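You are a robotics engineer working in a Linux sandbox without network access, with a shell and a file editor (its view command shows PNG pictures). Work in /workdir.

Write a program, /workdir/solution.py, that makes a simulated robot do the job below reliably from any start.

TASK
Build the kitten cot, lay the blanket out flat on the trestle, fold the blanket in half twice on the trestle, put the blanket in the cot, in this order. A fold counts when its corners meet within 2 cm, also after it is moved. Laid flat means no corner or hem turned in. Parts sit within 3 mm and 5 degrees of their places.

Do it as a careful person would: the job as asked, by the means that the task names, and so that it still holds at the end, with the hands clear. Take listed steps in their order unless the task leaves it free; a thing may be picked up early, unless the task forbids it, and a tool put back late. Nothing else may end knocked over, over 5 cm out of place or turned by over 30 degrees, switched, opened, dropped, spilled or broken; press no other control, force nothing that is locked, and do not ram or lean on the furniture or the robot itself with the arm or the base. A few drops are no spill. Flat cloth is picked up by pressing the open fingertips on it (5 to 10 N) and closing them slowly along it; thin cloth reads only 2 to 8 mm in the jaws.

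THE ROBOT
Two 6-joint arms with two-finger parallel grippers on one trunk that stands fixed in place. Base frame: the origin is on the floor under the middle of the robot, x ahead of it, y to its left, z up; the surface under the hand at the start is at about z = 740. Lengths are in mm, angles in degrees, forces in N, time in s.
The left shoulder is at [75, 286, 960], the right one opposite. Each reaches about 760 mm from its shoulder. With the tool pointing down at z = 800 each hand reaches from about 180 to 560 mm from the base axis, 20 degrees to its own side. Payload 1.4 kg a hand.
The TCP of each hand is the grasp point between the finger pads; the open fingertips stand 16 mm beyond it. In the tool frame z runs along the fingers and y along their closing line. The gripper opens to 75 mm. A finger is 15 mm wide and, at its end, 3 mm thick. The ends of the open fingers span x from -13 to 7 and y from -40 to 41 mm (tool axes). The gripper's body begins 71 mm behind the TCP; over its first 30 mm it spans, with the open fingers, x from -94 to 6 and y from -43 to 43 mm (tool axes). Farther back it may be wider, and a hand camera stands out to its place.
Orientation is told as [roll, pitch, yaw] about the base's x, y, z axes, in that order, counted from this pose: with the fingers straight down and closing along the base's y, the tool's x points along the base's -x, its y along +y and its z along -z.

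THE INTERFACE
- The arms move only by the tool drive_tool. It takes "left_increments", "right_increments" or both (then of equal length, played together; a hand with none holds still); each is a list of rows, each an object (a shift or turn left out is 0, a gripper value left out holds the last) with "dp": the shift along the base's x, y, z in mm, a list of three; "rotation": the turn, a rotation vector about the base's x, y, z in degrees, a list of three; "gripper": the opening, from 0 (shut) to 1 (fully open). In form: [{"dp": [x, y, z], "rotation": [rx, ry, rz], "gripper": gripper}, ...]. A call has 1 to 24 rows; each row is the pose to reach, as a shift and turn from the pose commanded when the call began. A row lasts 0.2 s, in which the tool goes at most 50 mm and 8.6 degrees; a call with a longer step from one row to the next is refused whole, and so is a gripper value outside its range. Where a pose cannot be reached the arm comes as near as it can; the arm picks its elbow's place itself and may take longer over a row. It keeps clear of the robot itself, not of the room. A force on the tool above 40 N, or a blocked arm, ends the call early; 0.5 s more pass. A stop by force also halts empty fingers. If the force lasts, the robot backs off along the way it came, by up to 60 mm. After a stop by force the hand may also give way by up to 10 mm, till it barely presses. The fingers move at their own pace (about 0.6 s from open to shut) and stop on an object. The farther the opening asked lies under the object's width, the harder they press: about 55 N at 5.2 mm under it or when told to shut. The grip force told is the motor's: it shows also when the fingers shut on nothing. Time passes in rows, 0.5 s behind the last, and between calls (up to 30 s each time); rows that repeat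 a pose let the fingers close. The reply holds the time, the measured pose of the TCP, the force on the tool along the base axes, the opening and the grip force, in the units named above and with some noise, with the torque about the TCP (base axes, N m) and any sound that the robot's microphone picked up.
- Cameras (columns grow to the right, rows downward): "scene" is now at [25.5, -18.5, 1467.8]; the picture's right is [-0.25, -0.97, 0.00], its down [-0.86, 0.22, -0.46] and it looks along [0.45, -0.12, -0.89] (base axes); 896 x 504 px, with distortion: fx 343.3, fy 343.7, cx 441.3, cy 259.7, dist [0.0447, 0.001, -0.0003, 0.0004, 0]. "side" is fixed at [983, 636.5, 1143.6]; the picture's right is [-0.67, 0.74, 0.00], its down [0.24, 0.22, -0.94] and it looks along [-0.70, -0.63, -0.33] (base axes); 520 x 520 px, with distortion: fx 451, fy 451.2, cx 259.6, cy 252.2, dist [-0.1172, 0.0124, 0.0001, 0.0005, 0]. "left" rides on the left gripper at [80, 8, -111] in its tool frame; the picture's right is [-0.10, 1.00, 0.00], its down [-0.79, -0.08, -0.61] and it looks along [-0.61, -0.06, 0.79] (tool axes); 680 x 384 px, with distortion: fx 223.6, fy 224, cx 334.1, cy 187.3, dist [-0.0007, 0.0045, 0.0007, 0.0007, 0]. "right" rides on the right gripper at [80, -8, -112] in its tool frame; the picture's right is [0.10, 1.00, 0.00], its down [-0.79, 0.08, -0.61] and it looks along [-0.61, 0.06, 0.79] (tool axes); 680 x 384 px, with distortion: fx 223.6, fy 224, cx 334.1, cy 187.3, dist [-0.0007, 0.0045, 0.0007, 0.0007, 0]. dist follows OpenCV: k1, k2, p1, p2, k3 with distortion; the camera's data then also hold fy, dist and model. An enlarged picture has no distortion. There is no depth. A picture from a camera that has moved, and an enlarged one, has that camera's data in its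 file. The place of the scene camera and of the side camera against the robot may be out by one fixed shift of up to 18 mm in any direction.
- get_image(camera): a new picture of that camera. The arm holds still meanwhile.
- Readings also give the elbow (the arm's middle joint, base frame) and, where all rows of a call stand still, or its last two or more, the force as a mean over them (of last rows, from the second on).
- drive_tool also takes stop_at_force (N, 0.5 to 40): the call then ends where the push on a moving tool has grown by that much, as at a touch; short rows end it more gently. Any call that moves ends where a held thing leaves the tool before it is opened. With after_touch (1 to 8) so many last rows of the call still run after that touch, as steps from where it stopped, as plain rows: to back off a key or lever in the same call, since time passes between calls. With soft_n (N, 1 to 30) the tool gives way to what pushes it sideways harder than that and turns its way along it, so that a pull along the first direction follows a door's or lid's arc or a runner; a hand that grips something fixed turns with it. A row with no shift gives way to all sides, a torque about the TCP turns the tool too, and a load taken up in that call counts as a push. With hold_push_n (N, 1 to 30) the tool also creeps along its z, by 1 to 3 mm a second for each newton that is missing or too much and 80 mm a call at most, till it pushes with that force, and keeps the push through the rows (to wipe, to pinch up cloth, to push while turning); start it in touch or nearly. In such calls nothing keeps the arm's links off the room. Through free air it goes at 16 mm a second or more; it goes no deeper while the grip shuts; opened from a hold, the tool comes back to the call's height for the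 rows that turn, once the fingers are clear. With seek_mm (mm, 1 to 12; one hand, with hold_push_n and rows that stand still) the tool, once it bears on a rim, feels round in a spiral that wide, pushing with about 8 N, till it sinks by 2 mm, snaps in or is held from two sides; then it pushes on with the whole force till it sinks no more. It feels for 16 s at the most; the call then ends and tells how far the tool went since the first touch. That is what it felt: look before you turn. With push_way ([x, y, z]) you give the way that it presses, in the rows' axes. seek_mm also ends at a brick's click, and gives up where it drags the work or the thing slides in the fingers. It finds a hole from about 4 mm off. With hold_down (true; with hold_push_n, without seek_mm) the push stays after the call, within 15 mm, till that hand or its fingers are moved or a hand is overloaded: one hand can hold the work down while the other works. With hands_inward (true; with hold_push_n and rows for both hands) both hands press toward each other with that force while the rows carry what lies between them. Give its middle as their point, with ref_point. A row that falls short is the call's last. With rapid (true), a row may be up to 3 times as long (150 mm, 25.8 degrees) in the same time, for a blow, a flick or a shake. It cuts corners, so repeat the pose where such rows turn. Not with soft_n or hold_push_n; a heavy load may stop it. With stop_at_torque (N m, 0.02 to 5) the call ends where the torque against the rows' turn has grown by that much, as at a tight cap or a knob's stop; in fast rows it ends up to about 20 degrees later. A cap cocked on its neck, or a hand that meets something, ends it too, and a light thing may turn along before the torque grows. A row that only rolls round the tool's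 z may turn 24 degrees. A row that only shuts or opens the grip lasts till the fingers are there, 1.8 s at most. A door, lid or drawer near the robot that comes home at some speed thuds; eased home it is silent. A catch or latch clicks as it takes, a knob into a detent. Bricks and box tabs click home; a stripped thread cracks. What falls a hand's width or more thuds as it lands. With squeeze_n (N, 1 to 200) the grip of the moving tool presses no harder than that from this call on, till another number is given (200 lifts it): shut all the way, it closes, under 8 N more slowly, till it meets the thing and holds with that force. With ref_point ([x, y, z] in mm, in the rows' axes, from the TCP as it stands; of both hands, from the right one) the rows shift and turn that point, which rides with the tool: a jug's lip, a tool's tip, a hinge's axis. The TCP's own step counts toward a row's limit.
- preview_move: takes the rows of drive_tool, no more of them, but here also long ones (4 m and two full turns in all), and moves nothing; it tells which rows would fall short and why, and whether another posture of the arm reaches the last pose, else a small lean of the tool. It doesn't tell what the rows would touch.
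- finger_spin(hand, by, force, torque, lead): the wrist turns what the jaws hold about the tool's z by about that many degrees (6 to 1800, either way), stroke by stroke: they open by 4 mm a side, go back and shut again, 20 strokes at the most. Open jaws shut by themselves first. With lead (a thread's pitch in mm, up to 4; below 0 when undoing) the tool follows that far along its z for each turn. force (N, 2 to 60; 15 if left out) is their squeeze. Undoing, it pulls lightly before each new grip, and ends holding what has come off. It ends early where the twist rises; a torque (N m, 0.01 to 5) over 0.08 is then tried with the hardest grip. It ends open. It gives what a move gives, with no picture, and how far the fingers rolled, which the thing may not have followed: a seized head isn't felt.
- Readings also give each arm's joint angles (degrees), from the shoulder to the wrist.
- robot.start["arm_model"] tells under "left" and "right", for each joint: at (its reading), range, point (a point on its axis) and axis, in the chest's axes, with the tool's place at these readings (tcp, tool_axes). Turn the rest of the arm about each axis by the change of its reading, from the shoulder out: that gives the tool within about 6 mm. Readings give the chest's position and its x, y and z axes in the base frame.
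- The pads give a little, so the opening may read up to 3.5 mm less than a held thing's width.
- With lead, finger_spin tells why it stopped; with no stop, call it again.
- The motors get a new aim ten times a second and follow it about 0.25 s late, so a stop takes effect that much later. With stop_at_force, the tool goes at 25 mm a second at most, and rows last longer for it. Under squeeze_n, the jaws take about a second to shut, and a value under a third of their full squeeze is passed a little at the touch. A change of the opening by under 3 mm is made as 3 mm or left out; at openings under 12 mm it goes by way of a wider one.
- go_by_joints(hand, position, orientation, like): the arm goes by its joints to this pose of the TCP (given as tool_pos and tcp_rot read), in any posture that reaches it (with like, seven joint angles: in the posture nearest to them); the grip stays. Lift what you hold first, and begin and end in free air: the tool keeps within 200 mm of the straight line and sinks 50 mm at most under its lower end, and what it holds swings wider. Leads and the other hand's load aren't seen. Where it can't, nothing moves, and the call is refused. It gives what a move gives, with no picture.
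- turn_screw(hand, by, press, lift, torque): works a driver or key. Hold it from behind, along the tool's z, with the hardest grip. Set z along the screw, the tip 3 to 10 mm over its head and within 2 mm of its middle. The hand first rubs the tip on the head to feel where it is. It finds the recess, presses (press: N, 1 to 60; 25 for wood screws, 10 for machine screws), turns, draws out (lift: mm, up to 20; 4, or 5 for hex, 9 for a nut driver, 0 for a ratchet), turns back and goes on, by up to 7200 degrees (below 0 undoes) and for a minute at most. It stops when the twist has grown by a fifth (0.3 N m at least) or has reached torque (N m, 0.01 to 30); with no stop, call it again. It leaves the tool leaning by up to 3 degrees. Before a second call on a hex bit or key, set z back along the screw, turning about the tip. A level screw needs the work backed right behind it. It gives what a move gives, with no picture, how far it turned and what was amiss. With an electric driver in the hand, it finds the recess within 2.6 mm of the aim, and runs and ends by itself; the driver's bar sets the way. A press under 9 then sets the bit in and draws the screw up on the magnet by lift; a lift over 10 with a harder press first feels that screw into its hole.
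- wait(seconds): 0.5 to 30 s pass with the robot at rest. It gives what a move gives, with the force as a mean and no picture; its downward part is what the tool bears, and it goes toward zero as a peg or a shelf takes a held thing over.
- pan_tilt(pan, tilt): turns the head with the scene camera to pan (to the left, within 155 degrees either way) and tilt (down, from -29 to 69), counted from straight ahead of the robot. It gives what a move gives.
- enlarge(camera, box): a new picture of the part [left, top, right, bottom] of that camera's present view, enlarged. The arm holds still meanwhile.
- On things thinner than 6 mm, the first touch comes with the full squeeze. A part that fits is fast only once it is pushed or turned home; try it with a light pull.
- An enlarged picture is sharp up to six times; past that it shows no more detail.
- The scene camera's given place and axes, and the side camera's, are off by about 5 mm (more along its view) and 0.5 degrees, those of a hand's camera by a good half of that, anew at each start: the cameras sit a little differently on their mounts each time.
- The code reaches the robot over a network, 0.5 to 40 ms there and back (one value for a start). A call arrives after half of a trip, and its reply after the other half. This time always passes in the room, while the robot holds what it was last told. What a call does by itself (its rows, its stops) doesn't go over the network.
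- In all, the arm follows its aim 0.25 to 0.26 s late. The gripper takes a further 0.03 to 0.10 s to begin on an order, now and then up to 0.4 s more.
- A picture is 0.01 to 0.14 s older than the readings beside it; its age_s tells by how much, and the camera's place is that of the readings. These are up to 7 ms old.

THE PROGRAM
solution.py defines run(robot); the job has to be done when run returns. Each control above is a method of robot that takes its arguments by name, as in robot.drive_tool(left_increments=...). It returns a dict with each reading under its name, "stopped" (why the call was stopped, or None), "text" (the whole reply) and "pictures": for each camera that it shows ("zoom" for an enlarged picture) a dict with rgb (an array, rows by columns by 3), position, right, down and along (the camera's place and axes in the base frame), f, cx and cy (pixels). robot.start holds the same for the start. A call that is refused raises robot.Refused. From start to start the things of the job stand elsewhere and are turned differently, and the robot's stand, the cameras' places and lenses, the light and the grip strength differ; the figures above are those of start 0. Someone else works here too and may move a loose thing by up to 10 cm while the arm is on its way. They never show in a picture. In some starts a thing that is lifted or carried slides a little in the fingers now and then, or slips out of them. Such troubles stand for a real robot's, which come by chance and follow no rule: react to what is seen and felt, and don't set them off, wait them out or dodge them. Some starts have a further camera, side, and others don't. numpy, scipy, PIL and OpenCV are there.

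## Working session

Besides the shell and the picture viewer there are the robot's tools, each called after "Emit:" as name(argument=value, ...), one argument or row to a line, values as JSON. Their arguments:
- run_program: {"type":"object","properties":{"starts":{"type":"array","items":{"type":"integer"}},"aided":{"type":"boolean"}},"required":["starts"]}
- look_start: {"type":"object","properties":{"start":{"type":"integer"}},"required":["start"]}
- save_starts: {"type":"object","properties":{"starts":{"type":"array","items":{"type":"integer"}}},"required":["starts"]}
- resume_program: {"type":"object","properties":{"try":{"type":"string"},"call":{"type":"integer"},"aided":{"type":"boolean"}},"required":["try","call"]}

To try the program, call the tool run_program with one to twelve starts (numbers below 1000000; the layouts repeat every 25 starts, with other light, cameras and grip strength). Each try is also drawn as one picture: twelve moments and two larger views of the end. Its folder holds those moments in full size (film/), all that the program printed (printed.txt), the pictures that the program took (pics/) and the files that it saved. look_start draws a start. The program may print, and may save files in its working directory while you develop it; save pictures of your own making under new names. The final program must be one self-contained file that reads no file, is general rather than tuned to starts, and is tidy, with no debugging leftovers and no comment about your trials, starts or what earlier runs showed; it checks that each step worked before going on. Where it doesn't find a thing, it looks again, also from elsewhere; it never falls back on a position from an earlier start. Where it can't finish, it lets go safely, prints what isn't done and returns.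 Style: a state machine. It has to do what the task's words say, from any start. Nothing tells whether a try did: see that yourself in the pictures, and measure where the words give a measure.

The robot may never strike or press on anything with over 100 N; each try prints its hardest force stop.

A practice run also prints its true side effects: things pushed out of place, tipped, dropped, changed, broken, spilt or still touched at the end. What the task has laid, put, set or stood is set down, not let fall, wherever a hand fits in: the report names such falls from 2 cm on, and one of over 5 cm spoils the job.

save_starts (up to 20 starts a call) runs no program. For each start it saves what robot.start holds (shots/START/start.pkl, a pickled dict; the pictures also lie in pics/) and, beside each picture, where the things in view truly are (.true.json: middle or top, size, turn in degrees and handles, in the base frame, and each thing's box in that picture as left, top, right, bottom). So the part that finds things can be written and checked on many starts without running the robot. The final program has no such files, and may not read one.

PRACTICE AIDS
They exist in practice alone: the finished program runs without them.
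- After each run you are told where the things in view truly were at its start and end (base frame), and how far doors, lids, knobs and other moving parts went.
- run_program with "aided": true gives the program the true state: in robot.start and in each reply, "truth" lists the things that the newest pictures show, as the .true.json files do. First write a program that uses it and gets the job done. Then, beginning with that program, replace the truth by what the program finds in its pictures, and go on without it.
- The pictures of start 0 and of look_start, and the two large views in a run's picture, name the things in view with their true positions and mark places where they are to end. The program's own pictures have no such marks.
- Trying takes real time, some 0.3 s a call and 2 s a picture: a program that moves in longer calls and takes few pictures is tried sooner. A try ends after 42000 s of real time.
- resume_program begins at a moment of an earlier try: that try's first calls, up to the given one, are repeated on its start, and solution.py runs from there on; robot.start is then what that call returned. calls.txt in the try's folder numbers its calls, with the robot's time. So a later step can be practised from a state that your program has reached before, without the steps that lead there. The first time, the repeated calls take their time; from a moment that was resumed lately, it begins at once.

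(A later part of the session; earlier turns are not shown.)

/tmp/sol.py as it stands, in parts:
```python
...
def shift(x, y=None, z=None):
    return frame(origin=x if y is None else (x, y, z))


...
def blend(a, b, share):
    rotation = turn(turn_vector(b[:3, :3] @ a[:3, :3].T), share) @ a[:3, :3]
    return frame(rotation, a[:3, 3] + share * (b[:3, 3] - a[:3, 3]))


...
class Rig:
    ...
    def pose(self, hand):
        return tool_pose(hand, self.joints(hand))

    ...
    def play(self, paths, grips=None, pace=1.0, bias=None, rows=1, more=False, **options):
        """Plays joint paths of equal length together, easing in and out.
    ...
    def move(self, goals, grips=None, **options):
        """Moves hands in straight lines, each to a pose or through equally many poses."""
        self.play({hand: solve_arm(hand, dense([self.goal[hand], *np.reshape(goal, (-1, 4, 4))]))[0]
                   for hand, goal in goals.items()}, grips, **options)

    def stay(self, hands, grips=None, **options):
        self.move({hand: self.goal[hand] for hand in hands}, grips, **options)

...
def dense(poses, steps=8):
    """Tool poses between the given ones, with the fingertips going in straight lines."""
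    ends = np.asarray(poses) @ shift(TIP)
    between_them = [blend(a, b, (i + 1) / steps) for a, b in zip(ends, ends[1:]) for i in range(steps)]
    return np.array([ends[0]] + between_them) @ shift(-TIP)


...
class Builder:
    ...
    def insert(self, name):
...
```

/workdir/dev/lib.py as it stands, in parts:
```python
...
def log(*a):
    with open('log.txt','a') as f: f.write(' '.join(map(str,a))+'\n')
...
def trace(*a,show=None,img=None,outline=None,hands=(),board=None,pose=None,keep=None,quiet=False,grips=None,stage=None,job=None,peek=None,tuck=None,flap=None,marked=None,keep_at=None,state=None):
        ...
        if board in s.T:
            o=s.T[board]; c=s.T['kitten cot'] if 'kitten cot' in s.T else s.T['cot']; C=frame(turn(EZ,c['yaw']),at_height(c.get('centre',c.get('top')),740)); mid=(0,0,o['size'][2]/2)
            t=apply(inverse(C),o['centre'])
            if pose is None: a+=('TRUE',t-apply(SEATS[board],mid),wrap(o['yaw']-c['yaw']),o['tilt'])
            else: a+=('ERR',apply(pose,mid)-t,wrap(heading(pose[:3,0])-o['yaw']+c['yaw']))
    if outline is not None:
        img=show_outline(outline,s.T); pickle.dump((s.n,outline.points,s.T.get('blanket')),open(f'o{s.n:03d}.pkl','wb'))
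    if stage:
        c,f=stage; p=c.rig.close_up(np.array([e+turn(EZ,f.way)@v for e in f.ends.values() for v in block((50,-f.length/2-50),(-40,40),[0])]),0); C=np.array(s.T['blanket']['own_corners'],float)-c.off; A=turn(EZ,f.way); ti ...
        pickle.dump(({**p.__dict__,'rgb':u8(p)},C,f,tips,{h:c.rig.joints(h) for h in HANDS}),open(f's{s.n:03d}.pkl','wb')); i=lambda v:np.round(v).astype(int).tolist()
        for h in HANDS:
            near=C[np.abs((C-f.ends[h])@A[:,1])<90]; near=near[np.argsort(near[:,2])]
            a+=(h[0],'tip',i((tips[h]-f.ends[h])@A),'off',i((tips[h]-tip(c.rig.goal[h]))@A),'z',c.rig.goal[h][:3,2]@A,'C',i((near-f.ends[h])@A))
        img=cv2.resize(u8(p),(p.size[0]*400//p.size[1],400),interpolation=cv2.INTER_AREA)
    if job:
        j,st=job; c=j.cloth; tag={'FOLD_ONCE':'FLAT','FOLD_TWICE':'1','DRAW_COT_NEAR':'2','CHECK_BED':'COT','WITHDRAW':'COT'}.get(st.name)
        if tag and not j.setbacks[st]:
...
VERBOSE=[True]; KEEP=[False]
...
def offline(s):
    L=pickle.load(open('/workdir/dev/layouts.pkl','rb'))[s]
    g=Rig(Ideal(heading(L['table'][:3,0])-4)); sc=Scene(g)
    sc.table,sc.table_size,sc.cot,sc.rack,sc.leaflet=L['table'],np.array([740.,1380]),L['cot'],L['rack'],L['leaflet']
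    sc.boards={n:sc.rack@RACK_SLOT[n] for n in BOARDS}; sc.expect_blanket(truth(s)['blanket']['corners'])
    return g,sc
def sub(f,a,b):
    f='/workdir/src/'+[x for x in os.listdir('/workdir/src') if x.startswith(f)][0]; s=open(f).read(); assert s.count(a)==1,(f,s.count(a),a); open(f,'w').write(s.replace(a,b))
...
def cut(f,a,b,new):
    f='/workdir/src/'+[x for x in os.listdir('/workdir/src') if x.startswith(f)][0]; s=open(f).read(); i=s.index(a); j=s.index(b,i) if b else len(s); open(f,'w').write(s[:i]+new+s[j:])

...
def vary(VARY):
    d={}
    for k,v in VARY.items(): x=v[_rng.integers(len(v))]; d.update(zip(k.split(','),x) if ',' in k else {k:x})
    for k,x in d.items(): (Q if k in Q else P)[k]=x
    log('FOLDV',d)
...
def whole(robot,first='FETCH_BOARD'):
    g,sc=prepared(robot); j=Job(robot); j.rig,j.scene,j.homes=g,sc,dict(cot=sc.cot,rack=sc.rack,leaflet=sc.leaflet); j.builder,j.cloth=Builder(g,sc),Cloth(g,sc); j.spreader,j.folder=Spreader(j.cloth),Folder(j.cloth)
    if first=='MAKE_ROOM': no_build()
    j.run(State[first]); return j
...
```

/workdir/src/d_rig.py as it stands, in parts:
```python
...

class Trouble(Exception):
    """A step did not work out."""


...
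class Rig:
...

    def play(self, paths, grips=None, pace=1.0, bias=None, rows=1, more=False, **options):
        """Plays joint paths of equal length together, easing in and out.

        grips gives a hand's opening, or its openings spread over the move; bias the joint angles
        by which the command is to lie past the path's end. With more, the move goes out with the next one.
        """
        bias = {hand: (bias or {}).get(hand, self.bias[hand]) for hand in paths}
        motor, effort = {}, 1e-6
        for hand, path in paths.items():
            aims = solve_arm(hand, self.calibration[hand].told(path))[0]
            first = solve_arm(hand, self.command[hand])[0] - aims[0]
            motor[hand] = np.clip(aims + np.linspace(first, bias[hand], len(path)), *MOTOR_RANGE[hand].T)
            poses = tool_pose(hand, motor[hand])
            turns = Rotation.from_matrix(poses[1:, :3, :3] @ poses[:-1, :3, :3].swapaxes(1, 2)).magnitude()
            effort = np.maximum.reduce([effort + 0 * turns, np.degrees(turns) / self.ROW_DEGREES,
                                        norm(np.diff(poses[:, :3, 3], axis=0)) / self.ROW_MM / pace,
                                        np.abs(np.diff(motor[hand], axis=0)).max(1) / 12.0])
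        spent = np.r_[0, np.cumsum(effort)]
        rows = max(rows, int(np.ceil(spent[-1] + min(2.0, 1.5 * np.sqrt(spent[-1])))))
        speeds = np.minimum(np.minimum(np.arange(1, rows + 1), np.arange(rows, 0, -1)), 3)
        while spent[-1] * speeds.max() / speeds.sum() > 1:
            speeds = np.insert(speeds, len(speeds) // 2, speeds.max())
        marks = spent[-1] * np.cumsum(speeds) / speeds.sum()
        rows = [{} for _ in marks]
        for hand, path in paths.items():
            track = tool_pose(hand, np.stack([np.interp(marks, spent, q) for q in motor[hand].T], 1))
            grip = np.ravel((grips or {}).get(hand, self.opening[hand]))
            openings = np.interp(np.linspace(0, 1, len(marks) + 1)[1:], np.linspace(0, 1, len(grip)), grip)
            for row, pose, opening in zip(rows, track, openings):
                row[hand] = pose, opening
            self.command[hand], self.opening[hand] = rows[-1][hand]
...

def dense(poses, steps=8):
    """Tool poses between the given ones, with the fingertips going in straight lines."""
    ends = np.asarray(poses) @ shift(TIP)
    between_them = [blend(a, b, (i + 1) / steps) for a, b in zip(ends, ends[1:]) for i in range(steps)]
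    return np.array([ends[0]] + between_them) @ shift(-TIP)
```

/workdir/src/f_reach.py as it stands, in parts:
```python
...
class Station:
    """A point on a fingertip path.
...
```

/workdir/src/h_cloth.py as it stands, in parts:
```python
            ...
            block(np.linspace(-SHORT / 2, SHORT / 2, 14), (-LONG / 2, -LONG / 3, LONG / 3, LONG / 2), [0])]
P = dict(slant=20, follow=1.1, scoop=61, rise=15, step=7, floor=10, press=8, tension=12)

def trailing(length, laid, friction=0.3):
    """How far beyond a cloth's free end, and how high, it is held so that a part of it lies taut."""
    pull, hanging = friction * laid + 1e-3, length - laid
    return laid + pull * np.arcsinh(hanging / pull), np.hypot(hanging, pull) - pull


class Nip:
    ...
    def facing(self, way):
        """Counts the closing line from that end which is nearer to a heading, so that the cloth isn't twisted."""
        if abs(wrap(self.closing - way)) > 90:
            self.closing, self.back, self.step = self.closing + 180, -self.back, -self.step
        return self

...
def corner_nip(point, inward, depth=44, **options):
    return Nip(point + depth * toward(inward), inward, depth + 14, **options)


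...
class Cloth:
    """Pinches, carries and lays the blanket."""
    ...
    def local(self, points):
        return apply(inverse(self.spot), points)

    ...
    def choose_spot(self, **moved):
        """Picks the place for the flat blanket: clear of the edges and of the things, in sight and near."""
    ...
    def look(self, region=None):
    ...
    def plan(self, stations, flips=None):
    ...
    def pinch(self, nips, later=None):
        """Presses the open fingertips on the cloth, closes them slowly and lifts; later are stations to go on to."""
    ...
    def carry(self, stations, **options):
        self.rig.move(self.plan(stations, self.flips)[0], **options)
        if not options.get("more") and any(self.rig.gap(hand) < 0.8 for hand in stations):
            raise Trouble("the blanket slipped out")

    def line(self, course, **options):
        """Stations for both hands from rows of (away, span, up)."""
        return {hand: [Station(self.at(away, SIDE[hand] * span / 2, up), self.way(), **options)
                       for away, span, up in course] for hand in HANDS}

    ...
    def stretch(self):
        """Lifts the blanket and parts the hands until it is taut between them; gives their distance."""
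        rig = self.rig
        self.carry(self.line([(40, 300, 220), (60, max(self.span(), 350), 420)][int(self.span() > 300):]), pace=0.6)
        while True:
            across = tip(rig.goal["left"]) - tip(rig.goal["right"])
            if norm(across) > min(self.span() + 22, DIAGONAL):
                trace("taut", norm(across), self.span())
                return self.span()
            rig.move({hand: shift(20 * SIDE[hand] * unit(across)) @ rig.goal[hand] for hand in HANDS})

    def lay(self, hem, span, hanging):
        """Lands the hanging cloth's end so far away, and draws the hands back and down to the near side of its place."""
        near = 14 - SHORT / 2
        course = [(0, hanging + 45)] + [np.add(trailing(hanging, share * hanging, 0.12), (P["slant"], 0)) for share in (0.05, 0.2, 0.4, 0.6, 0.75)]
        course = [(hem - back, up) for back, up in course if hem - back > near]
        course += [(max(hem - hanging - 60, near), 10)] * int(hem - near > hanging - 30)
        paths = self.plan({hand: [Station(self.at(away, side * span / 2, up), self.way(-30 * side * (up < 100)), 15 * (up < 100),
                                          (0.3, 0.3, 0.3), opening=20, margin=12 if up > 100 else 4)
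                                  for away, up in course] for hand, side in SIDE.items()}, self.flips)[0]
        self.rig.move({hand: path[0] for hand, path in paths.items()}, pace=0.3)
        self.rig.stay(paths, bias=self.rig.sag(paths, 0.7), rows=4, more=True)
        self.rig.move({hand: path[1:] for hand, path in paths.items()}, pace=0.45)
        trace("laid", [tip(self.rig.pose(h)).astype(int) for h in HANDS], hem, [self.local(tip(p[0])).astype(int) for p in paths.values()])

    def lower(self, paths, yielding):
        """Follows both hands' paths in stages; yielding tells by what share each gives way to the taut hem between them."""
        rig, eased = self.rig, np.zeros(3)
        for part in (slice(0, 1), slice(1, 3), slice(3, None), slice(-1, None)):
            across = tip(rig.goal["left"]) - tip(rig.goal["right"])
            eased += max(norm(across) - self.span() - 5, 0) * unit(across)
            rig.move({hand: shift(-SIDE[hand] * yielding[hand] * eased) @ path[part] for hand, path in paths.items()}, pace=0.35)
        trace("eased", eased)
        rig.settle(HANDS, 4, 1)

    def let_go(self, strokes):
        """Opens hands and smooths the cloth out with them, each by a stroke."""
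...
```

```bash
cd /workdir && sed -n 1,458p src/e_survey.py
```

```text
# ---------------------------------------------------------------- finding the things

HAND_MARKS = np.array([(0, 38, 0), (0, -38, 0), (86, 0, -120)], float)
STANDING = ((0.01, 0.01, 5), (20, 20, 0.05))
RESTS = [np.array(q, float) for q in ((135, 35, 55, 80, 0, 0), (-15, 5, 80, 75, 0, 0), (100, -12, 95, 80, 0, 0))]


def rest_pose(hand, which=0):
    return tool_pose(hand, RESTS[which] * (SIDE[hand], 1, 1, 1, 1, 1))


def colour_masks(picture):
    red, blue = tints(picture.rgb)
    light = cv2.GaussianBlur(picture.rgb[..., 1], (0, 0), 0.8)
    green = (red < -0.11) & (blue > -0.42) & (blue < -0.04)
    level = np.median(light[green]) if green.any() else 100.0
    return {"green": green, "lawn": (red < 0) & (blue < -0.45),
            "wood": (red > 0.13) & (red < 0.5) & (blue < -0.3),
            "cloth": (red > 0.17) & (blue > -0.14) & (red + blue > 0.17),
            "white": (np.abs(red - 0.02) < 0.11) & (blue > -0.26) & (light > min(1.05 * level, 150))}


def largest(mask, share=1.0):
    """The largest patch of a mask, with those that have a given share of its size."""
    labels = ndimage.label(mask)[0]
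    sizes = np.bincount(labels.ravel(), mask.ravel())
    return (sizes >= max(share * sizes.max(), 1))[labels]


def opened(mask, size):
    return cv2.morphologyEx(mask.view(np.uint8), cv2.MORPH_OPEN, np.ones((size, size), np.uint8)).view(bool)


class Outline:
    """The blanket's silhouette, laid onto the trestle: points 2 mm apart, counter-clockwise."""

    def __init__(self, picture, on_table, needed=True, level=TABLE_Z + 4):
        self.picture, self.points = picture, np.zeros((0, 3))
        mask = opened(colour_masks(picture)["cloth"], 3).view(np.uint8)
        mask = cv2.morphologyEx(mask, cv2.MORPH_CLOSE, np.ones((3, 3), np.uint8))
        rims = [picture.on_level(rim[:, 0], level) for rim in
                cv2.findContours(mask, cv2.RETR_EXTERNAL, cv2.CHAIN_APPROX_NONE)[0] if len(rim) > 60]
        rims = [rim for rim in rims if on_table(rim).mean() > 0.5 and abs(enclosed(rim)) > 8000]
        if rims:
            rim = max(rims, key=lambda rim: abs(enclosed(rim)))
            rim = ndimage.gaussian_filter1d(rim if enclosed(rim) > 0 else rim[::-1], 1.5, axis=0, mode="wrap")
            rim = np.r_[rim, rim[:1]]
            run = np.r_[0, np.cumsum(norm(np.diff(rim, axis=0)))]
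            self.points = np.stack([np.interp(np.arange(0, run[-1] - 1, 2.0), run, c) for c in rim.T], 1)
            self.area = enclosed(self.points)
            self.outward = np.cross(unit(np.roll(self.points, -3, 0) - np.roll(self.points, 3, 0)), EZ)
        elif needed:
            raise Unseen("the blanket is not in sight")

    def tips(self):
        """The points where the outline sticks out, the most corner-like first."""
        points, tips = self.points, []
        bend = turning(points, 12)
        for index in np.flatnonzero((bend == ndimage.maximum_filter1d(bend, 21, mode="wrap")) & (bend > 35)):
            near = (index + np.arange(-4, 5)) % len(points)
            tips.append(Tip(points, near[np.argmax(turning(points, 4)[near])]))
        return sorted(tips, key=lambda tip: -tip.score)

    def follow(self, old, part, guess):
        """The slide, near a guess, that lays a part of an older outline onto this one where it borders on the trestle."""
        bare = sample(colour_masks(self.picture)["green"].astype(np.float32), self.picture.pixels(self.points + 6 * self.outward)) > 0.5
        for reach in (60, 40, 25, 15, 8, 4, 3, 3):
            points, outward = apply(guess, old.points[part]), old.outward[part] @ guess[:3, :3].T
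            offsets, middle = self.points - points[:, None], points.mean(0)
            faces = bare & (np.abs(np.cross(offsets, outward[:, None])[..., 2]) < 1.3) & (outward @ self.outward.T > 0.85)
            misses = np.where(faces, (offsets * outward[:, None]).sum(-1), 1e6)
            misses = misses[np.arange(len(points)), np.abs(misses).argmin(1)]
            slopes = np.c_[outward[:, :2], np.radians(np.cross(points - middle, outward)[:, 2])]
            weighted = slopes.T / (1 + (misses / reach) ** 2) ** 2
            x, y, angle = np.linalg.solve(weighted @ slopes + np.eye(3), weighted @ misses)
            guess = shift(middle + (x, y, 0)) @ frame(turn(EZ, angle)) @ shift(-middle) @ guess
        trace("follow", apply(guess, old.points[part].mean(0)) - old.points[part].mean(0), heading(guess[:3, 0]), np.linalg.eigvalsh(weighted @ slopes))
        if np.linalg.eigvalsh(weighted @ slopes)[0] < 4:
            raise Unseen("too little of the blanket's hem is in sight")
        return guess

    def hem(self, corner, goal):
        """For what share of 30 cm a hem can be followed from a corner toward a point, on the trestle or on other layers."""
        along, runs = unit(at_height(goal - corner, 0)), np.arange(30, 330, 5)
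        red = np.log(cv2.GaussianBlur(self.picture.rgb[..., 0], (0, 0), 1.2) + 5)
        strip = sample(red, self.picture.pixels(corner + runs[:, None, None] * along + np.arange(-122, 123)[:, None] * np.cross(EZ, along)))
        steps = ndimage.maximum_filter1d(np.clip(np.abs(strip[:, 4:] - strip[:, :-4]) / 0.03 - 1, 0, 1), 7, 1)
        slants, bows = block(np.arange(-80, 81, 2), np.arange(-80, 81, 8), [0]).T[:2, :, None]
        return steps[np.arange(len(runs)), (120 + runs / 330 * (slants + bows * (1 - runs / 330))).astype(int)].mean(1).max()


class Tip:
    """A point of an outline, with the two edges that meet there and how much it looks like a true corner."""

    def __init__(self, points, index):
        self.index, self.point = index, points[index]
        arms = [points[(index + way * np.arange(2, 16)) % len(points)] for way in (1, -1)]
        self.edges = unit([arm[-4:].mean(0) - arm[:4].mean(0) for arm in arms])
        self.inward = heading(self.edges.sum(0))
        self.angle = np.degrees(np.arccos(self.edges[0] @ self.edges[1]))
        self.bow = max(np.abs(np.cross(edge, arm - arm.mean(0))[:, 2]).max() for edge, arm in zip(self.edges, arms))
        self.score = np.exp(-((self.angle - 88) / 22) ** 2 - (self.bow / 1.5) ** 2)


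def turning(points, span):
    """By how many degrees a closed line turns left over a span of points on either side."""
    before, after = points - np.roll(points, span, 0), np.roll(points, -span, 0) - points
    return np.degrees(np.arctan2(np.cross(before, after)[:, 2], (before * after).sum(1)))


def enclosed(points):
    return np.cross(points, np.roll(points, -1, 0))[:, 2].sum() / 2


class Scene:
    """Where the things of the job are, as far as they have been seen."""

    def __init__(self, rig):
        self.rig = rig
        self.table = self.table_size = self.cot = self.leaflet = self.rack = self.heap = None
        self.boards, self.seated, self.sightings = {}, [], {hand: [] for hand in HANDS}

    def boxes(self, *left_out):
        items = [(pose, np.concatenate(BOARDS[name])) for name, pose in self.boards.items() if name not in left_out]
        if self.cot is not None and "cot" not in left_out:
            items += [(self.cot, part) for part in COT_BOXES]
        if self.heap is not None and "blanket" not in left_out:
            items.append(self.heap)
        if self.rack is not None and "rack" not in left_out:
            items.append((self.rack, RACK))
        if self.leaflet is not None and "leaflet" not in left_out:
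            items.append((self.leaflet @ frame(turn(EX, -26.6)), block((-210, 210), (0, 110), (0, 297))))
        return BODY + Boxes(items + ([] if "table" in left_out else TABLE_TOP.items))

    def room(self, points, **moved):
        """How far points on the trestle are from the things that stand on it, some of which may be thought of as moved."""
        things = ((moved.get(name, getattr(self, name)), part) for name, part in (("cot", COT_RIM), ("rack", RACK), ("leaflet", LEAFLET[0])))
        return Boxes((pose, np.r_[part - 500 * EZ, part + 500 * EZ]) for pose, part in things if pose is not None).distance(points)

    def rest(self, hands=HANDS, which=0):
        self.rig.travel({hand: rest_pose(hand, which) for hand in hands}, self.boxes())

    def step_aside(self, hands, points):
        """Moves arms as little as it takes for the head camera to see the points."""
        rig, goals = self.rig, {}
        for hand in hands:
            if sight(rig.view.eye, points, rig.balls(hand)).min() > 12:
                continue
            now = rig.posture(hand)
            joints = np.array([(SIDE[hand] * swing, *bends, 0, np.clip(now[5] + SIDE[hand] * swing - now[0], -100, 100))
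                               for swing in range(-40, 146, 5)
                               for bends in ((-12, 110, 70), (10, 95, 65), (35, 60, 70), (60, 30, 60))], float)
            balls = arm_balls(hand, joints)
            costs = (np.abs(joints - now).max(1) + 6 * np.maximum(15 - sight(rig.view.eye, points, balls).min(1), 0)
                     + 1e3 * (np.minimum(clearance(balls, self.boxes()), between(balls, rig.balls(OTHER[hand]))) < 35))
            goals[hand] = tool_pose(hand, joints[np.argmin(costs)])
        if goals:
            rig.travel(goals, self.boxes())

    def make_way(self, hand, poses):
        """Takes the other arm out of the way of a hand that is to go to these poses."""
        rig = self.rig
        balls = arm_balls(hand, solve_arm(hand, np.asarray(poses))[0], load=rig.load[hand])
        for which in (2, 0):
            if between(balls, rig.balls(OTHER[hand])).min() < 80:
                self.rest([OTHER[hand]], which)

    def close_up(self, subjects, points, camera="scene"):
        """A close-up of some things, in which the robot and the other boards count as hidden."""
        rig = self.rig
        picture = rig.close_up(points, 8, camera)
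        solids = [apply(pose, part * (1.02, 1.6, 1.03)) for name, pose in self.boards.items() if name not in subjects
                  for part in BOARDS[name]]
        for hand in HANDS:
            if "cot" in subjects and len(rig.load[hand]):
                solids.append(apply(rig.pose(hand), rig.load[hand][:, None, :3] + block(*[(-8, 8)] * 3)).reshape(-1, 3))
            picture.hidden |= shade(picture, arm_balls(hand, rig.joints(hand), rig.gap(hand)), 3 if hand == camera else 9)
        picture.hidden |= fill(picture, solids + ([] if camera in HANDS else [BEAM + 3 * EX]))
        return picture

    def view_from(self, hand, name, pose):
        """Views of a board over the cot by a hand's camera, whose place is taken from the cot."""
        solids = [apply(pose, part) for part in BOARDS[name]]
        picture = self.close_up([name], np.concatenate([apply(self.cot, COT_RIM), *solids]), hand)
        seen, support = fit_shape([(picture, wooden(picture), COT)], self.cot, (25, 8), (1, 6), solids, 1.0)
        trace("view", support, (inverse(self.cot) @ seen)[:3, 3], turn_vector((inverse(self.cot) @ seen)[:3, :3]))
        if support < 0.5:
            return []
        picture.pose = self.cot @ inverse(seen) @ picture.pose
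        face = [part[part[:, 1] * apply(inverse(pose), picture.eye)[1] > 0] for part in BOARDS[name]]
        return [(picture, looks(picture), parts) for parts in (face, BOARDS[name])]

    def see_board(self, name, guess, loose, lookout=None):
        """The pose of a board near a guess, or None; a second view may come from the lookout hand."""
        picture = self.close_up([name], apply(guess, np.concatenate(BOARDS[name])))
        picture.hidden |= fill(picture, [apply(pose, solid) for pose, solid in ((self.rack, RACK), (self.leaflet, LEAFLET[0]))
                                         if pose is not None])
        views = [(picture, colourless(picture), BOARDS[name])] + (self.view_from(lookout, name, guess) if lookout else [])
        sides = [apply(self.cot, part) for part in COT_BOXES[1:]]
        for picture, _, _ in views:
            picture.hidden |= fill(picture, [side for side in sides if apply(inverse(guess), side)[:, 2].max() > 0
                                             and guess[2, 3] < TABLE_Z + POST_TOP + 25])
        pose, support = fit_shape(views, guess, (24, 6), loose, swelling=1.0)
        trace("board", name, support, (inverse(guess) @ pose)[:3, 3], turn_vector((inverse(guess) @ pose)[:3, :3]), board=name, pose=inverse(self.cot) @ pose, show=(picture, BOARDS[name], pose))
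        return pose if support > (0.7 if len(views) > 1 else 0.55) else None

    def balance_colours(self):
        """Scales the colours so that the robot's own grey beam has none."""
        view = self.rig.view
        pixels = view.pixels(block(np.linspace(60, 135, 12), np.linspace(-200, 200, 40), [900]))
        colour = np.median(sample(cv2.blur(view.rgb, (5, 5)), pixels[view.shows(pixels, 3)]), 0)
        if np.isfinite(colour).all():
            self.rig.gains = self.rig.gains * np.clip(colour[1] / colour, 0.8, 1.25)

    def find_table(self, view):
        top = largest(opened(colour_masks(view)["green"], 5), 0.06)
        if top.sum() < 0.04 * top.size:
            return False
        rim = np.concatenate(cv2.findContours(top.view(np.uint8), cv2.RETR_EXTERNAL, cv2.CHAIN_APPROX_NONE)[0])
        centre, size, angle = cv2.minAreaRect(view.on_level(rim[:, 0], TABLE_Z)[:, :2].astype(np.float32))
        angle += 90 * (size[0] > size[1])
        angle += 180 * (toward(angle)[:2] @ centre < 0)
        self.table, self.table_size = frame(turn(EZ, angle), at_height(centre, TABLE_Z)), np.sort(size)
        return True

    def face_table(self):
        """Turns the head to the trestle, where it then stays."""
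        rig = self.rig
        for pan in (None, 0, 50, -50):
            if pan is not None:
                rig.reading = rig.robot.pan_tilt(pan=pan, tilt=55)
            if self.find_table(rig.look()):
                ahead = unit(at_height(self.table[:3, 3], 0)) + self.table[:3, 0]
                rig.reading = rig.robot.pan_tilt(pan=float(heading(ahead)) - 4, tilt=55)
                if self.find_table(rig.look()):
                    return
        raise Unseen("the trestle is not in sight")

    def places(self, step, inset):
        x, y = self.table_size / 2 - inset
        return apply(self.table, block(np.arange(-x, x, step), np.arange(-y, y, step), [0]))

    def evidence(self, colour, against, hidden=()):
        """+1 where the head camera shows a colour, -1 where it shows one that speaks against it, else 0."""
        view = self.rig.view
        masks = colour_masks(view)
        unseen = fill(view, [BEAM, *hidden])
        for hand in HANDS:
            unseen |= shade(view, self.rig.balls(hand), 6)
            shoulder, elbow = arm_points(hand, self.rig.joints(hand))[0][:2]
            unseen |= shade(view, (np.linspace(shoulder, elbow, 8), np.full(8, 40)))
        return (masks[colour].astype(np.float32) - np.any([masks[name] for name in ("green", "lawn", *against)], 0)) * ~unseen

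    def behind_leaflet(self):
        return [] if self.leaflet is None else [apply(self.leaflet, LEAFLET[0] * (1.04, 1.1, 1.03) + (0, -8, 0))]

    def expect_cot(self, pose):
        self.cot = pose
        self.boards.update({name: pose @ SEATS[name] for name in self.seated})

    def find_cot(self):
        """Measures the cot where it is expected, or else searches the trestle for it."""
        best = 0.5, None
        for guess in (self.cot, None):
            if guess is None:
                guess, _ = search_shape(self.rig.look(), COT, self.evidence("wood", () if self.seated else ("white", "cloth"), self.behind_leaflet()),
                                        self.places(30, 120), np.arange(0, 180, 10))
                old = self.table[:3, 0] if self.cot is None else self.cot[:3, 1]
                guess = guess @ frame(turn(EZ, 180 * (guess[:3, 1] @ old < 0)))
            picture = self.close_up(("cot", *self.seated), apply(guess, np.concatenate(COT)))
            for reach in (30, 50):
                boards = [apply(guess @ SEATS[name], part * (1.02, 1.6, 1.03)) for name in self.seated for part in BOARDS[name]]
                guess, support = fit_shape([(picture, wooden(picture), COT)], guess, (reach, 10),
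                                           (2, 20) if self.cot is None else STANDING, boards)
                trace("cot", guess[:3, 3], heading(guess[:3, 0]), support)
                best = max(best, (support, guess), key=lambda found: found[0])
                if support > 0.8:
                    return self.expect_cot(guess)
        if best[1] is None:
            raise Unseen("the cot is not in sight")
        self.expect_cot(best[1])

    def level_camera(self):
        """Corrects the head camera so that the cot stands level on the trestle."""
        rig = self.rig
        change = shift(rig.view.eye) @ frame(turn(np.degrees(np.cross(self.cot[:3, 2], EZ)))) @ shift(-rig.view.eye)
        change = shift(0, 0, TABLE_Z - (change @ self.cot)[2, 3]) @ change
        rig.correction, rig.view.pose, self.cot = (change @ pose for pose in (rig.correction, rig.view.pose, self.cot))

    def find_leaflet(self):
        view = self.rig.view
        yaws = heading(self.table[:3, 0]) - 90 + np.arange(-48, 49, 8)
        pose, score = search_shape(view, LEAFLET, self.evidence("white", ["cloth"]), self.places(25, 130), yaws)
        if score > 0.4:
            pose, support = fit_shape([(view, colourless(view), LEAFLET)], pose, (40, 12), STANDING)
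            trace("leaflet", pose[:3, 3], heading(pose[:3, 0]), score, support)
            self.leaflet = pose

    def find_rack(self, names):
        """Finds the rack by the boards that still stand in it."""
        parts = [apply(RACK_SLOT[name], part) for name in names for part in BOARDS[name]]
        hidden = [apply(pose, part) for name, pose in self.boards.items() if name not in names for part in BOARDS[name]]
        view = self.rig.view
        evidence = self.evidence("white", ["cloth"], hidden + self.behind_leaflet())
        evidence *= fill(view, [apply(self.table, block(*[(-s / 2 + 8, s / 2 - 8) for s in self.table_size], [0]))])
        places = self.places(14, 60)
        near = cv2.dilate(opened(evidence > 0, 2).view(np.uint8), np.ones((31, 31), np.uint8))
        places = places[sample(near, view.pixels(places + 50 * EZ)) > 0]
        if not len(places):
            return False
        pose, score = search_shape(view, parts, evidence, places, np.arange(0, 360, 6))
        picture = self.rig.close_up(apply(pose, np.concatenate(parts)), 8)
        pose, support = fit_shape([(picture, colourless(picture), parts)], pose, (14, 5), ((0.2, 0.2, 4), (15, 15, 1)))
        trace("rack", pose[:3, 3], heading(pose[:3, 0]), score, support)
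        if support > 0.55:
            self.rack = pose
            self.boards.update({name: pose @ RACK_SLOT[name] for name in names})
        return support > 0.55

    def seek_rack(self, names):
        for which in range(len(RESTS)):
            if which:
                self.rest(which=which)
                self.rig.look()
            if self.find_rack(names):
                return
        raise Unseen("the boards are not in sight")

    def find_empty_rack(self):
        """Measures the empty rack where it was last seen, or else searches around that place."""
        self.step_aside(HANDS, apply(self.rack, RACK))
        for guess in (self.rack, None):
            if guess is None:
                places = self.places(14, 40)
                guess, _ = search_shape(self.rig.look(), EMPTY_RACK, self.evidence("wood", ("white", "cloth"), [apply(self.cot, np.concatenate(COT))]),
                                        places[norm(places - self.rack[:3, 3]) < 260], heading(self.rack[:3, 0]) + np.arange(-80, 81, 10))
            picture = self.close_up(["rack"], apply(guess, RACK * (1.4, 1.6, 1)))
            guess, support = fit_shape([(picture, wooden(picture), EMPTY_RACK)], guess, (24, 8), STANDING)
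            trace("empty rack", guess[:3, 3], heading(guess[:3, 0]), support)
            if support > 0.45:
                self.rack = guess
                return
        raise Unseen("the rack is not in sight")

    def see_hand(self, hand, reach):
        """The pose of a hand as the head camera sees it, or None."""
        rig = self.rig
        pose = rig.pose(hand)
        parts, rest = gripper_shape(hand, rig.gap(hand))
        picture = rig.close_up(apply(pose, np.concatenate(parts)), 16)
        pose, support = fit_shape([(picture, dark_grey(picture), parts)], pose, (reach,), (3, 8),
                                  [apply(pose, part) for part in rest])
        pose, support = fit_shape([(picture, dark_grey(picture), parts)], pose, (reach / 2, 5), (3, 8),
                                  [apply(pose, part) for part in rest])
        trace("hand", hand, pose[:3, 3] - rig.pose(hand)[:3, 3], support)
        return pose if support > 0.65 else None

    def showing_postures(self, hand, count):
        """Varied postures over the work in which the head camera sees the fingers and the hand's camera."""
        rig, eye, rng = self.rig, self.rig.view.eye, np.random.default_rng(count)
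        spots = apply(self.table, rng.uniform((-330, -480, 60), (60, 420, 230), (40000, 3)))
        turns = Rotation.from_euler("xyz", rng.uniform(-1, 1, (len(spots), 3)) * (50, 60, 130), True).as_matrix()
        poses = frame(turns @ DOWN, spots)
        joints, slack = rig.solve(hand, poses)
        joints, poses = joints[slack > 12], poses[slack > 12]
        marks = apply(poses, HAND_MARKS)
        behind = eye + (marks - eye) * (eye[2] - TABLE_Z) / (eye[2] - marks[..., 2:])
        facing = np.einsum("nij,ni->nj", poses[:, :3, :3], unit(eye - poses[:, :3, 3]))
        centres, radii = arm_balls(hand, joints, fingers=False)
        joints = joints[self.on_table(behind, 40).all(1)
                        & ((behind[..., 0] > 240) | (np.abs(behind[..., 1]) > 620)).all(1)
                        & (facing[:, 2] > -0.75) & (np.abs(facing[:, 1]) < 0.75)
                        & (sight(eye, behind, (centres[:, :-2], radii[:-2])).min(1) > 22)
                        & (sight(eye, behind, rig.balls(OTHER[hand])).min(1) > 30)
                        & (clearance(arm_balls(hand, joints), self.boxes()) > 40)]
        spread = np.c_[joints[:, 3:] * (1, 1, 0.5), tool_pose(hand, joints)[:, :3, 3] / 3]
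        chosen = [np.argmin(norm(spread - spread.mean(0)))]
        while len(chosen) < count:
            nearest = np.min([norm(spread - spread[i]) for i in chosen], 0)
            chosen.append(np.argsort(nearest)[int(0.97 * len(nearest))])
        trace("postures", hand, len(joints))
        tour = [rig.joints(hand)]
        while chosen:
            tour.append(joints[chosen.pop(int(np.argmin(np.abs(joints[chosen] - tour[-1]).max(1))))])
        return tour[1:]

    def check_hand(self, hand, reach=14):
        """Adds a sighting of a hand, if there is one to be had, and refits its arm's calibration."""
        rig, seen = self.rig, self.see_hand(hand, reach)
        if seen is None:
            return
        marks = apply(seen, HAND_MARKS)
        self.sightings[hand].append((rig.told(hand), marks))
        told, marks = map(np.array, zip(*self.sightings[hand]))
        rays = unit(marks - rig.view.eye)

        def misses(values):
            error = apply(tool_pose(hand, Calibration(hand, values).joints(told)), HAND_MARKS) - marks - 3.0 * rays
            error -= 0.7 * rays * (error * rays).sum(-1, keepdims=True)
            return np.r_[np.ravel(error / (1 + (error / 3) ** 2) ** 0.25) / 1.5, values / Calibration.SPREAD]

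        fit = optimize.least_squares(misses, rig.calibration[hand].values, x_scale=Calibration.SPREAD)
        trace("calibration", hand, len(told), fit.x[:9], fit.cost)
        aim = rig.calibration[hand].told(rig.posture(hand))
        rig.calibration[hand] = Calibration(hand, fit.x)
        rig.goal[hand] = tool_pose(hand, rig.calibration[hand].joints(aim))

    def calibrate(self):
        """Shows each hand to the head camera in several postures."""
        rig = self.rig
        for hand in HANDS:
            for count in (7, 10):
                if len(self.sightings[hand]) < 5:
                    for posture in self.showing_postures(hand, count):
                        rig.travel({hand: tool_pose(hand, posture)}, self.boxes(), {hand: 75}, more=True)
                        rig.stay([hand])
                        self.check_hand(hand, 40 if len(self.sightings[hand]) < 3 else 20)
            if len(self.sightings[hand]) < 4:
                raise Trouble("the %s hand was not seen well enough" % hand)
            self.rest([hand], 2)

    def find_blanket(self):
        """The blanket's outline, from a close-up of where it was or else from a search of the trestle."""
        rig = self.rig
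        for search in (self.heap is None, True):
            if search:
                around = Outline(rig.look(), self.on_table).points
            else:
                around = apply(self.heap[0], self.heap[1] * (1, 1, 0))
            picture = rig.close_up(around, 14)
            outline = Outline(picture, self.on_table, search)
            if len(outline.points) and picture.shows(picture.pixels(outline.points), 3).all():
                break
        self.expect_blanket(outline.points)
        return outline

    def expect_blanket(self, points):
        centre, size, angle = cv2.minAreaRect(np.asarray(points)[:, :2].astype(np.float32))
        self.heap = (frame(turn(EZ, angle), at_height(centre, TABLE_Z)),
                     block(*[(-s / 2, s / 2) for s in size], (0, 75)))

    def on_table(self, points, inset=0.0):
        return (np.abs(apply(inverse(self.table), points)[..., :2]) < self.table_size / 2 - inset).all(-1)

    def survey(self):
        self.balance_colours()
        self.rest()
        self.face_table()
        self.find_cot()
        self.level_camera()
        self.find_table(self.rig.view)
        self.find_leaflet()
        self.find_blanket()
        self.seek_rack(list(BOARDS))
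        self.rest(which=2)
        self.calibrate()
```

```bash
cd /workdir && python3 - <<'E'
import sys; sys.path.insert(0,'dev')
from lib import *
sub('d','def play(self, paths, grips=None, pace=1.0, bias=None, rows=1, more=False, **options):','def play(self, paths, grips=None, pace=1.0, bias=None, rows=1, more=False, timed=False, **options):')
sub('d','''With more, the move goes out with the next one.
''','''With more, the move goes out with the next one.
        With timed, each stretch of the paths takes one row.
''')
sub('d','marks = spent[-1] * np.cumsum(speeds) / speeds.sum()','marks = spent[STRETCH::STRETCH] if timed else spent[-1] * np.cumsum(speeds) / speeds.sum()')
sub('d','def dense(poses, steps=8):','def dense(poses, steps=STRETCH):')
sub('d','''class Trouble(Exception):''','''STRETCH = 8


class Trouble(Exception):''')
cut('h','    def lay(self, hem, span, hanging):','    def lower(','''    def lay(self, hem, span, hanging):
        """Swings the hanging cloth's end out to land so far away, and draws the hands back and down to the near side of its place."""
        rig, near, peak = self.rig, 14 - SHORT / 2, hem - 0.4 * P["swing"]
        course = [trailing(hanging, share * hanging, P["mu"]) for share in (0.3, 0.45, 0.6, 0.75)]
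        course = [(peak - P["swing"], hanging + 50), (peak, hanging + 50)] + [(hem - back, up) for back, up in course if hem - back > near]
        course += [(max(hem - hanging - 60, near), 10)] * int(hem - near > hanging - 30)
        paths = self.plan({hand: [Station(self.at(away, side * span / 2, up), self.way(-30 * side * (up < 100)), 15 * (up < 100),
                                          (0.3, 0.3, 0.3), opening=20, margin=12 if up > 100 else 4)
                                  for away, up in course] for hand, side in SIDE.items()}, self.flips)[0]
        rig.move({hand: path[0] for hand, path in paths.items()}, pace=0.3)
        rig.stay(paths, bias=rig.sag(paths, 0.7), rows=2)
        swing = list(zip((0.1, 0.35, 0.65, 0.9, 1, 0.95, 0.8), np.minimum(200 * (P["touch"] - 0.2 * np.arange(1, 8)) - 50, 0)))
        rig.move({hand: [shift(up * EZ) @ blend(*path[:2], share) for share, up in swing] for hand, path in paths.items()}, timed=True, more=True)
        rig.move({hand: path[2:] for hand, path in paths.items()}, pace=0.6, rapid=True)
        trace("laid", [tip(self.rig.pose(h)).astype(int) for h in HANDS], hem, [self.local(tip(p[1])).astype(int) for p in paths.values()])

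''')
sub('h','P = dict(slant=20,','P = dict(swing=160, touch=1.15, mu=0.2,')
sub('h','[(40, 300, 220), (60, max(self.span(), 350), 420)]','[(20, 300, 220), (0, max(self.span(), 350), 425)]')
E
cat > solution.py <<'E'
import sys; sys.path.insert(0,'/workdir/dev')
from lib import *
@guard
def run(robot):
    VERBOSE[0]=False; CAP[0]=240; let_go=Cloth.let_go
    def repeat(c,strokes):
        if len(strokes)<2 or sys._getframe(1).f_code.co_name!='lay_out': return let_go(c,strokes)
        while robot.t<330:
            vary({'swing,touch':[(160,1.0),(160,1.15),(160,1.3),(220,1.15),(110,1.15)],'mu':[0.12,0.25]})
            span=c.stretch(); hanging=np.interp(span,(400,440,520,620),(500,352,391,320)); hem=SHORT/2+c.run_up+5
            c.lay(hem,min(span+P['tension'],LONG+20),hanging); o=c.look(); L=c.local(o.points); C=c.local(np.array(robot.T['blanket']['own_corners'],float)); C=C[np.argsort(-C[:,0])[:2]]; C=C[np.argsort(C[:,1])]
            log('LAY',json.dumps(dict(swing=P['swing'],touch=P['touch'],mu=P['mu'],span=int(span),hem=int(hem),C=C.astype(int).tolist(),far=[int(L[abs(L[:,1]-y)<25,0].max()) for y in (-215,-110,0,110,215)],near=int(c.local(tip(c.rig.pose('left')))[0]),n=robot.n)))
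        raise SystemExit
    Cloth.let_go=repeat
    try: whole(robot,'MAKE_ROOM')
    except SystemExit: log('END')
E
cp solution.py dev/sol_lay.py; python3 - <<'E'
import sys; sys.path.insert(0,'/workdir/dev')
from lib import *
g,sc=offline(0); c=Cloth(g,sc); sc.boards={}; c.choose_spot(rack=None,cot=shift(0,-100,0)@sc.cot); sc.rack=None
c.pinch({h:corner_nip(c.at(-190,SIDE[h]*250),c.way(-45*SIDE[h])).facing(0) for h in HANDS})
c.carry(c.line([(0,480,425)])); n=len(g.robot.rows); c.lay(220,490,380)
print(np.array([c.local(tip(p)) for h,p in g.robot.rows[n:] if h=='left']).astype(int)[:,::2].tolist())
E
for s in 0 1 2 4 5 7 9 10 11 12 13 14 15 16; do echo -n "$s:"; cat runs/098_start$s/log.txt 2>/dev/null| grep -m1 "STATE FOLD_ONCE" | sed 's/.*t=//; s/ .*//' | tr '\n' ' '; done
```

```text
spot [430. -30. 740.] 0.00 12.86 10
pressed [(array([  9.8,   9.6, -13.2]), array([-0.2, -0.2, -0.9])), (array([-1. ,  9.4, -8.1]), array([-0.1, -0.2, -1. ]))]
pinched [('l', 8, array([-10,  10,  46])), ('r', 8, array([-14,  -1,  47]))]
0:232.7 1:473.9 2:185.3 4:5:368.2 7:200.9 9:547.5 10:379.1 11:355.0 12:122.2 13:233.4 14:594.6 15:190.1 16:Traceback (most recent call last):
  File "<stdin>", line 5, in <module>
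  File "/workdir/src/h_cloth.py", line 219, in lay
    paths = self.plan({hand: [Station(self.at(away, side * span / 2, up), self.way(-30 * side * (up < 100)), 15 * (up < 100),
            ~~~~~~~~~^^^^^^^^^^^^^^^^^^^^^^^^^^^^^^^^^^^^^^^^^^^^^^^^^^^^^^^^^^^^^^^^^^^^^^^^^^^^^^^^^^^^^^^^^^^^^^^^^^^^^^^^
                                      (0.3, 0.3, 0.3), opening=20, margin=12 if up > 100 else 4)
                                      ^^^^^^^^^^^^^^^^^^^^^^^^^^^^^^^^^^^^^^^^^^^^^^^^^^^^^^^^^^
                              for away, up in course] for hand, side in SIDE.items()}, self.flips)[0]
                              ^^^^^^^^^^^^^^^^^^^^^^^^^^^^^^^^^^^^^^^^^^^^^^^^^^^^^^^^^^^^^^^^^^^^
  File "/workdir/src/h_cloth.py", line 127, in plan
    raise Trouble("the blanket is out of reach")
lib.Trouble: the blanket is out of reach
```

```bash
cd /workdir && python3 - <<'E'
import sys; sys.path.insert(0,'/workdir/dev')
from lib import *
g,sc=offline(0); c=Cloth(g,sc); sc.boards={}; sc.cot=shift(0,-100,0)@sc.cot; sc.rack=None; c.choose_spot()
c.pinch({h:corner_nip(c.at(-190,SIDE[h]*250),c.way(-45*SIDE[h])).facing(0) for h in HANDS})
c.carry(c.line([(0,480,425)])); n=len(g.robot.rows); c.lay(220,490,380)
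print(np.array([c.local(tip(p)) for h,p in g.robot.rows[n:] if h=='left']).astype(int)[:,::2].tolist())
E
```

```text
spot [430. -30. 740.] 0.00 12.86 10
pressed [(array([  9.8,   9.6, -13.2]), array([-0.2, -0.2, -0.9])), (array([-1. , -5.1, -5.5]), array([-0.1, -0. , -1. ]))]
pinched [('l', 8, array([-10,  10,  45])), ('r', 8, array([-13,  -6,  47]))]
laid [array([254, 214, 750]), array([ 254, -274,  750])] 220 [array([155, 245, 430]), array([ 156, -245,  429])]
[[0, 425], [-1, 426], [-2, 428], [-3, 429], [-3, 430], [-3, 430], [-3, 430], [11, 429], [51, 429], [99, 429], [139, 429], [156, 410], [147, 369], [123, 329], [118, 324], [107, 313], [89, 297], [72, 280], [55, 264], [38, 247], [18, 229], [-1, 211], [-20, 192], [-40, 173], [-58, 153], [-76, 133], [-94, 114], [-110, 92], [-125, 71], [-141, 50], [-158, 30], [-170, 16], [-175, 10]]
```

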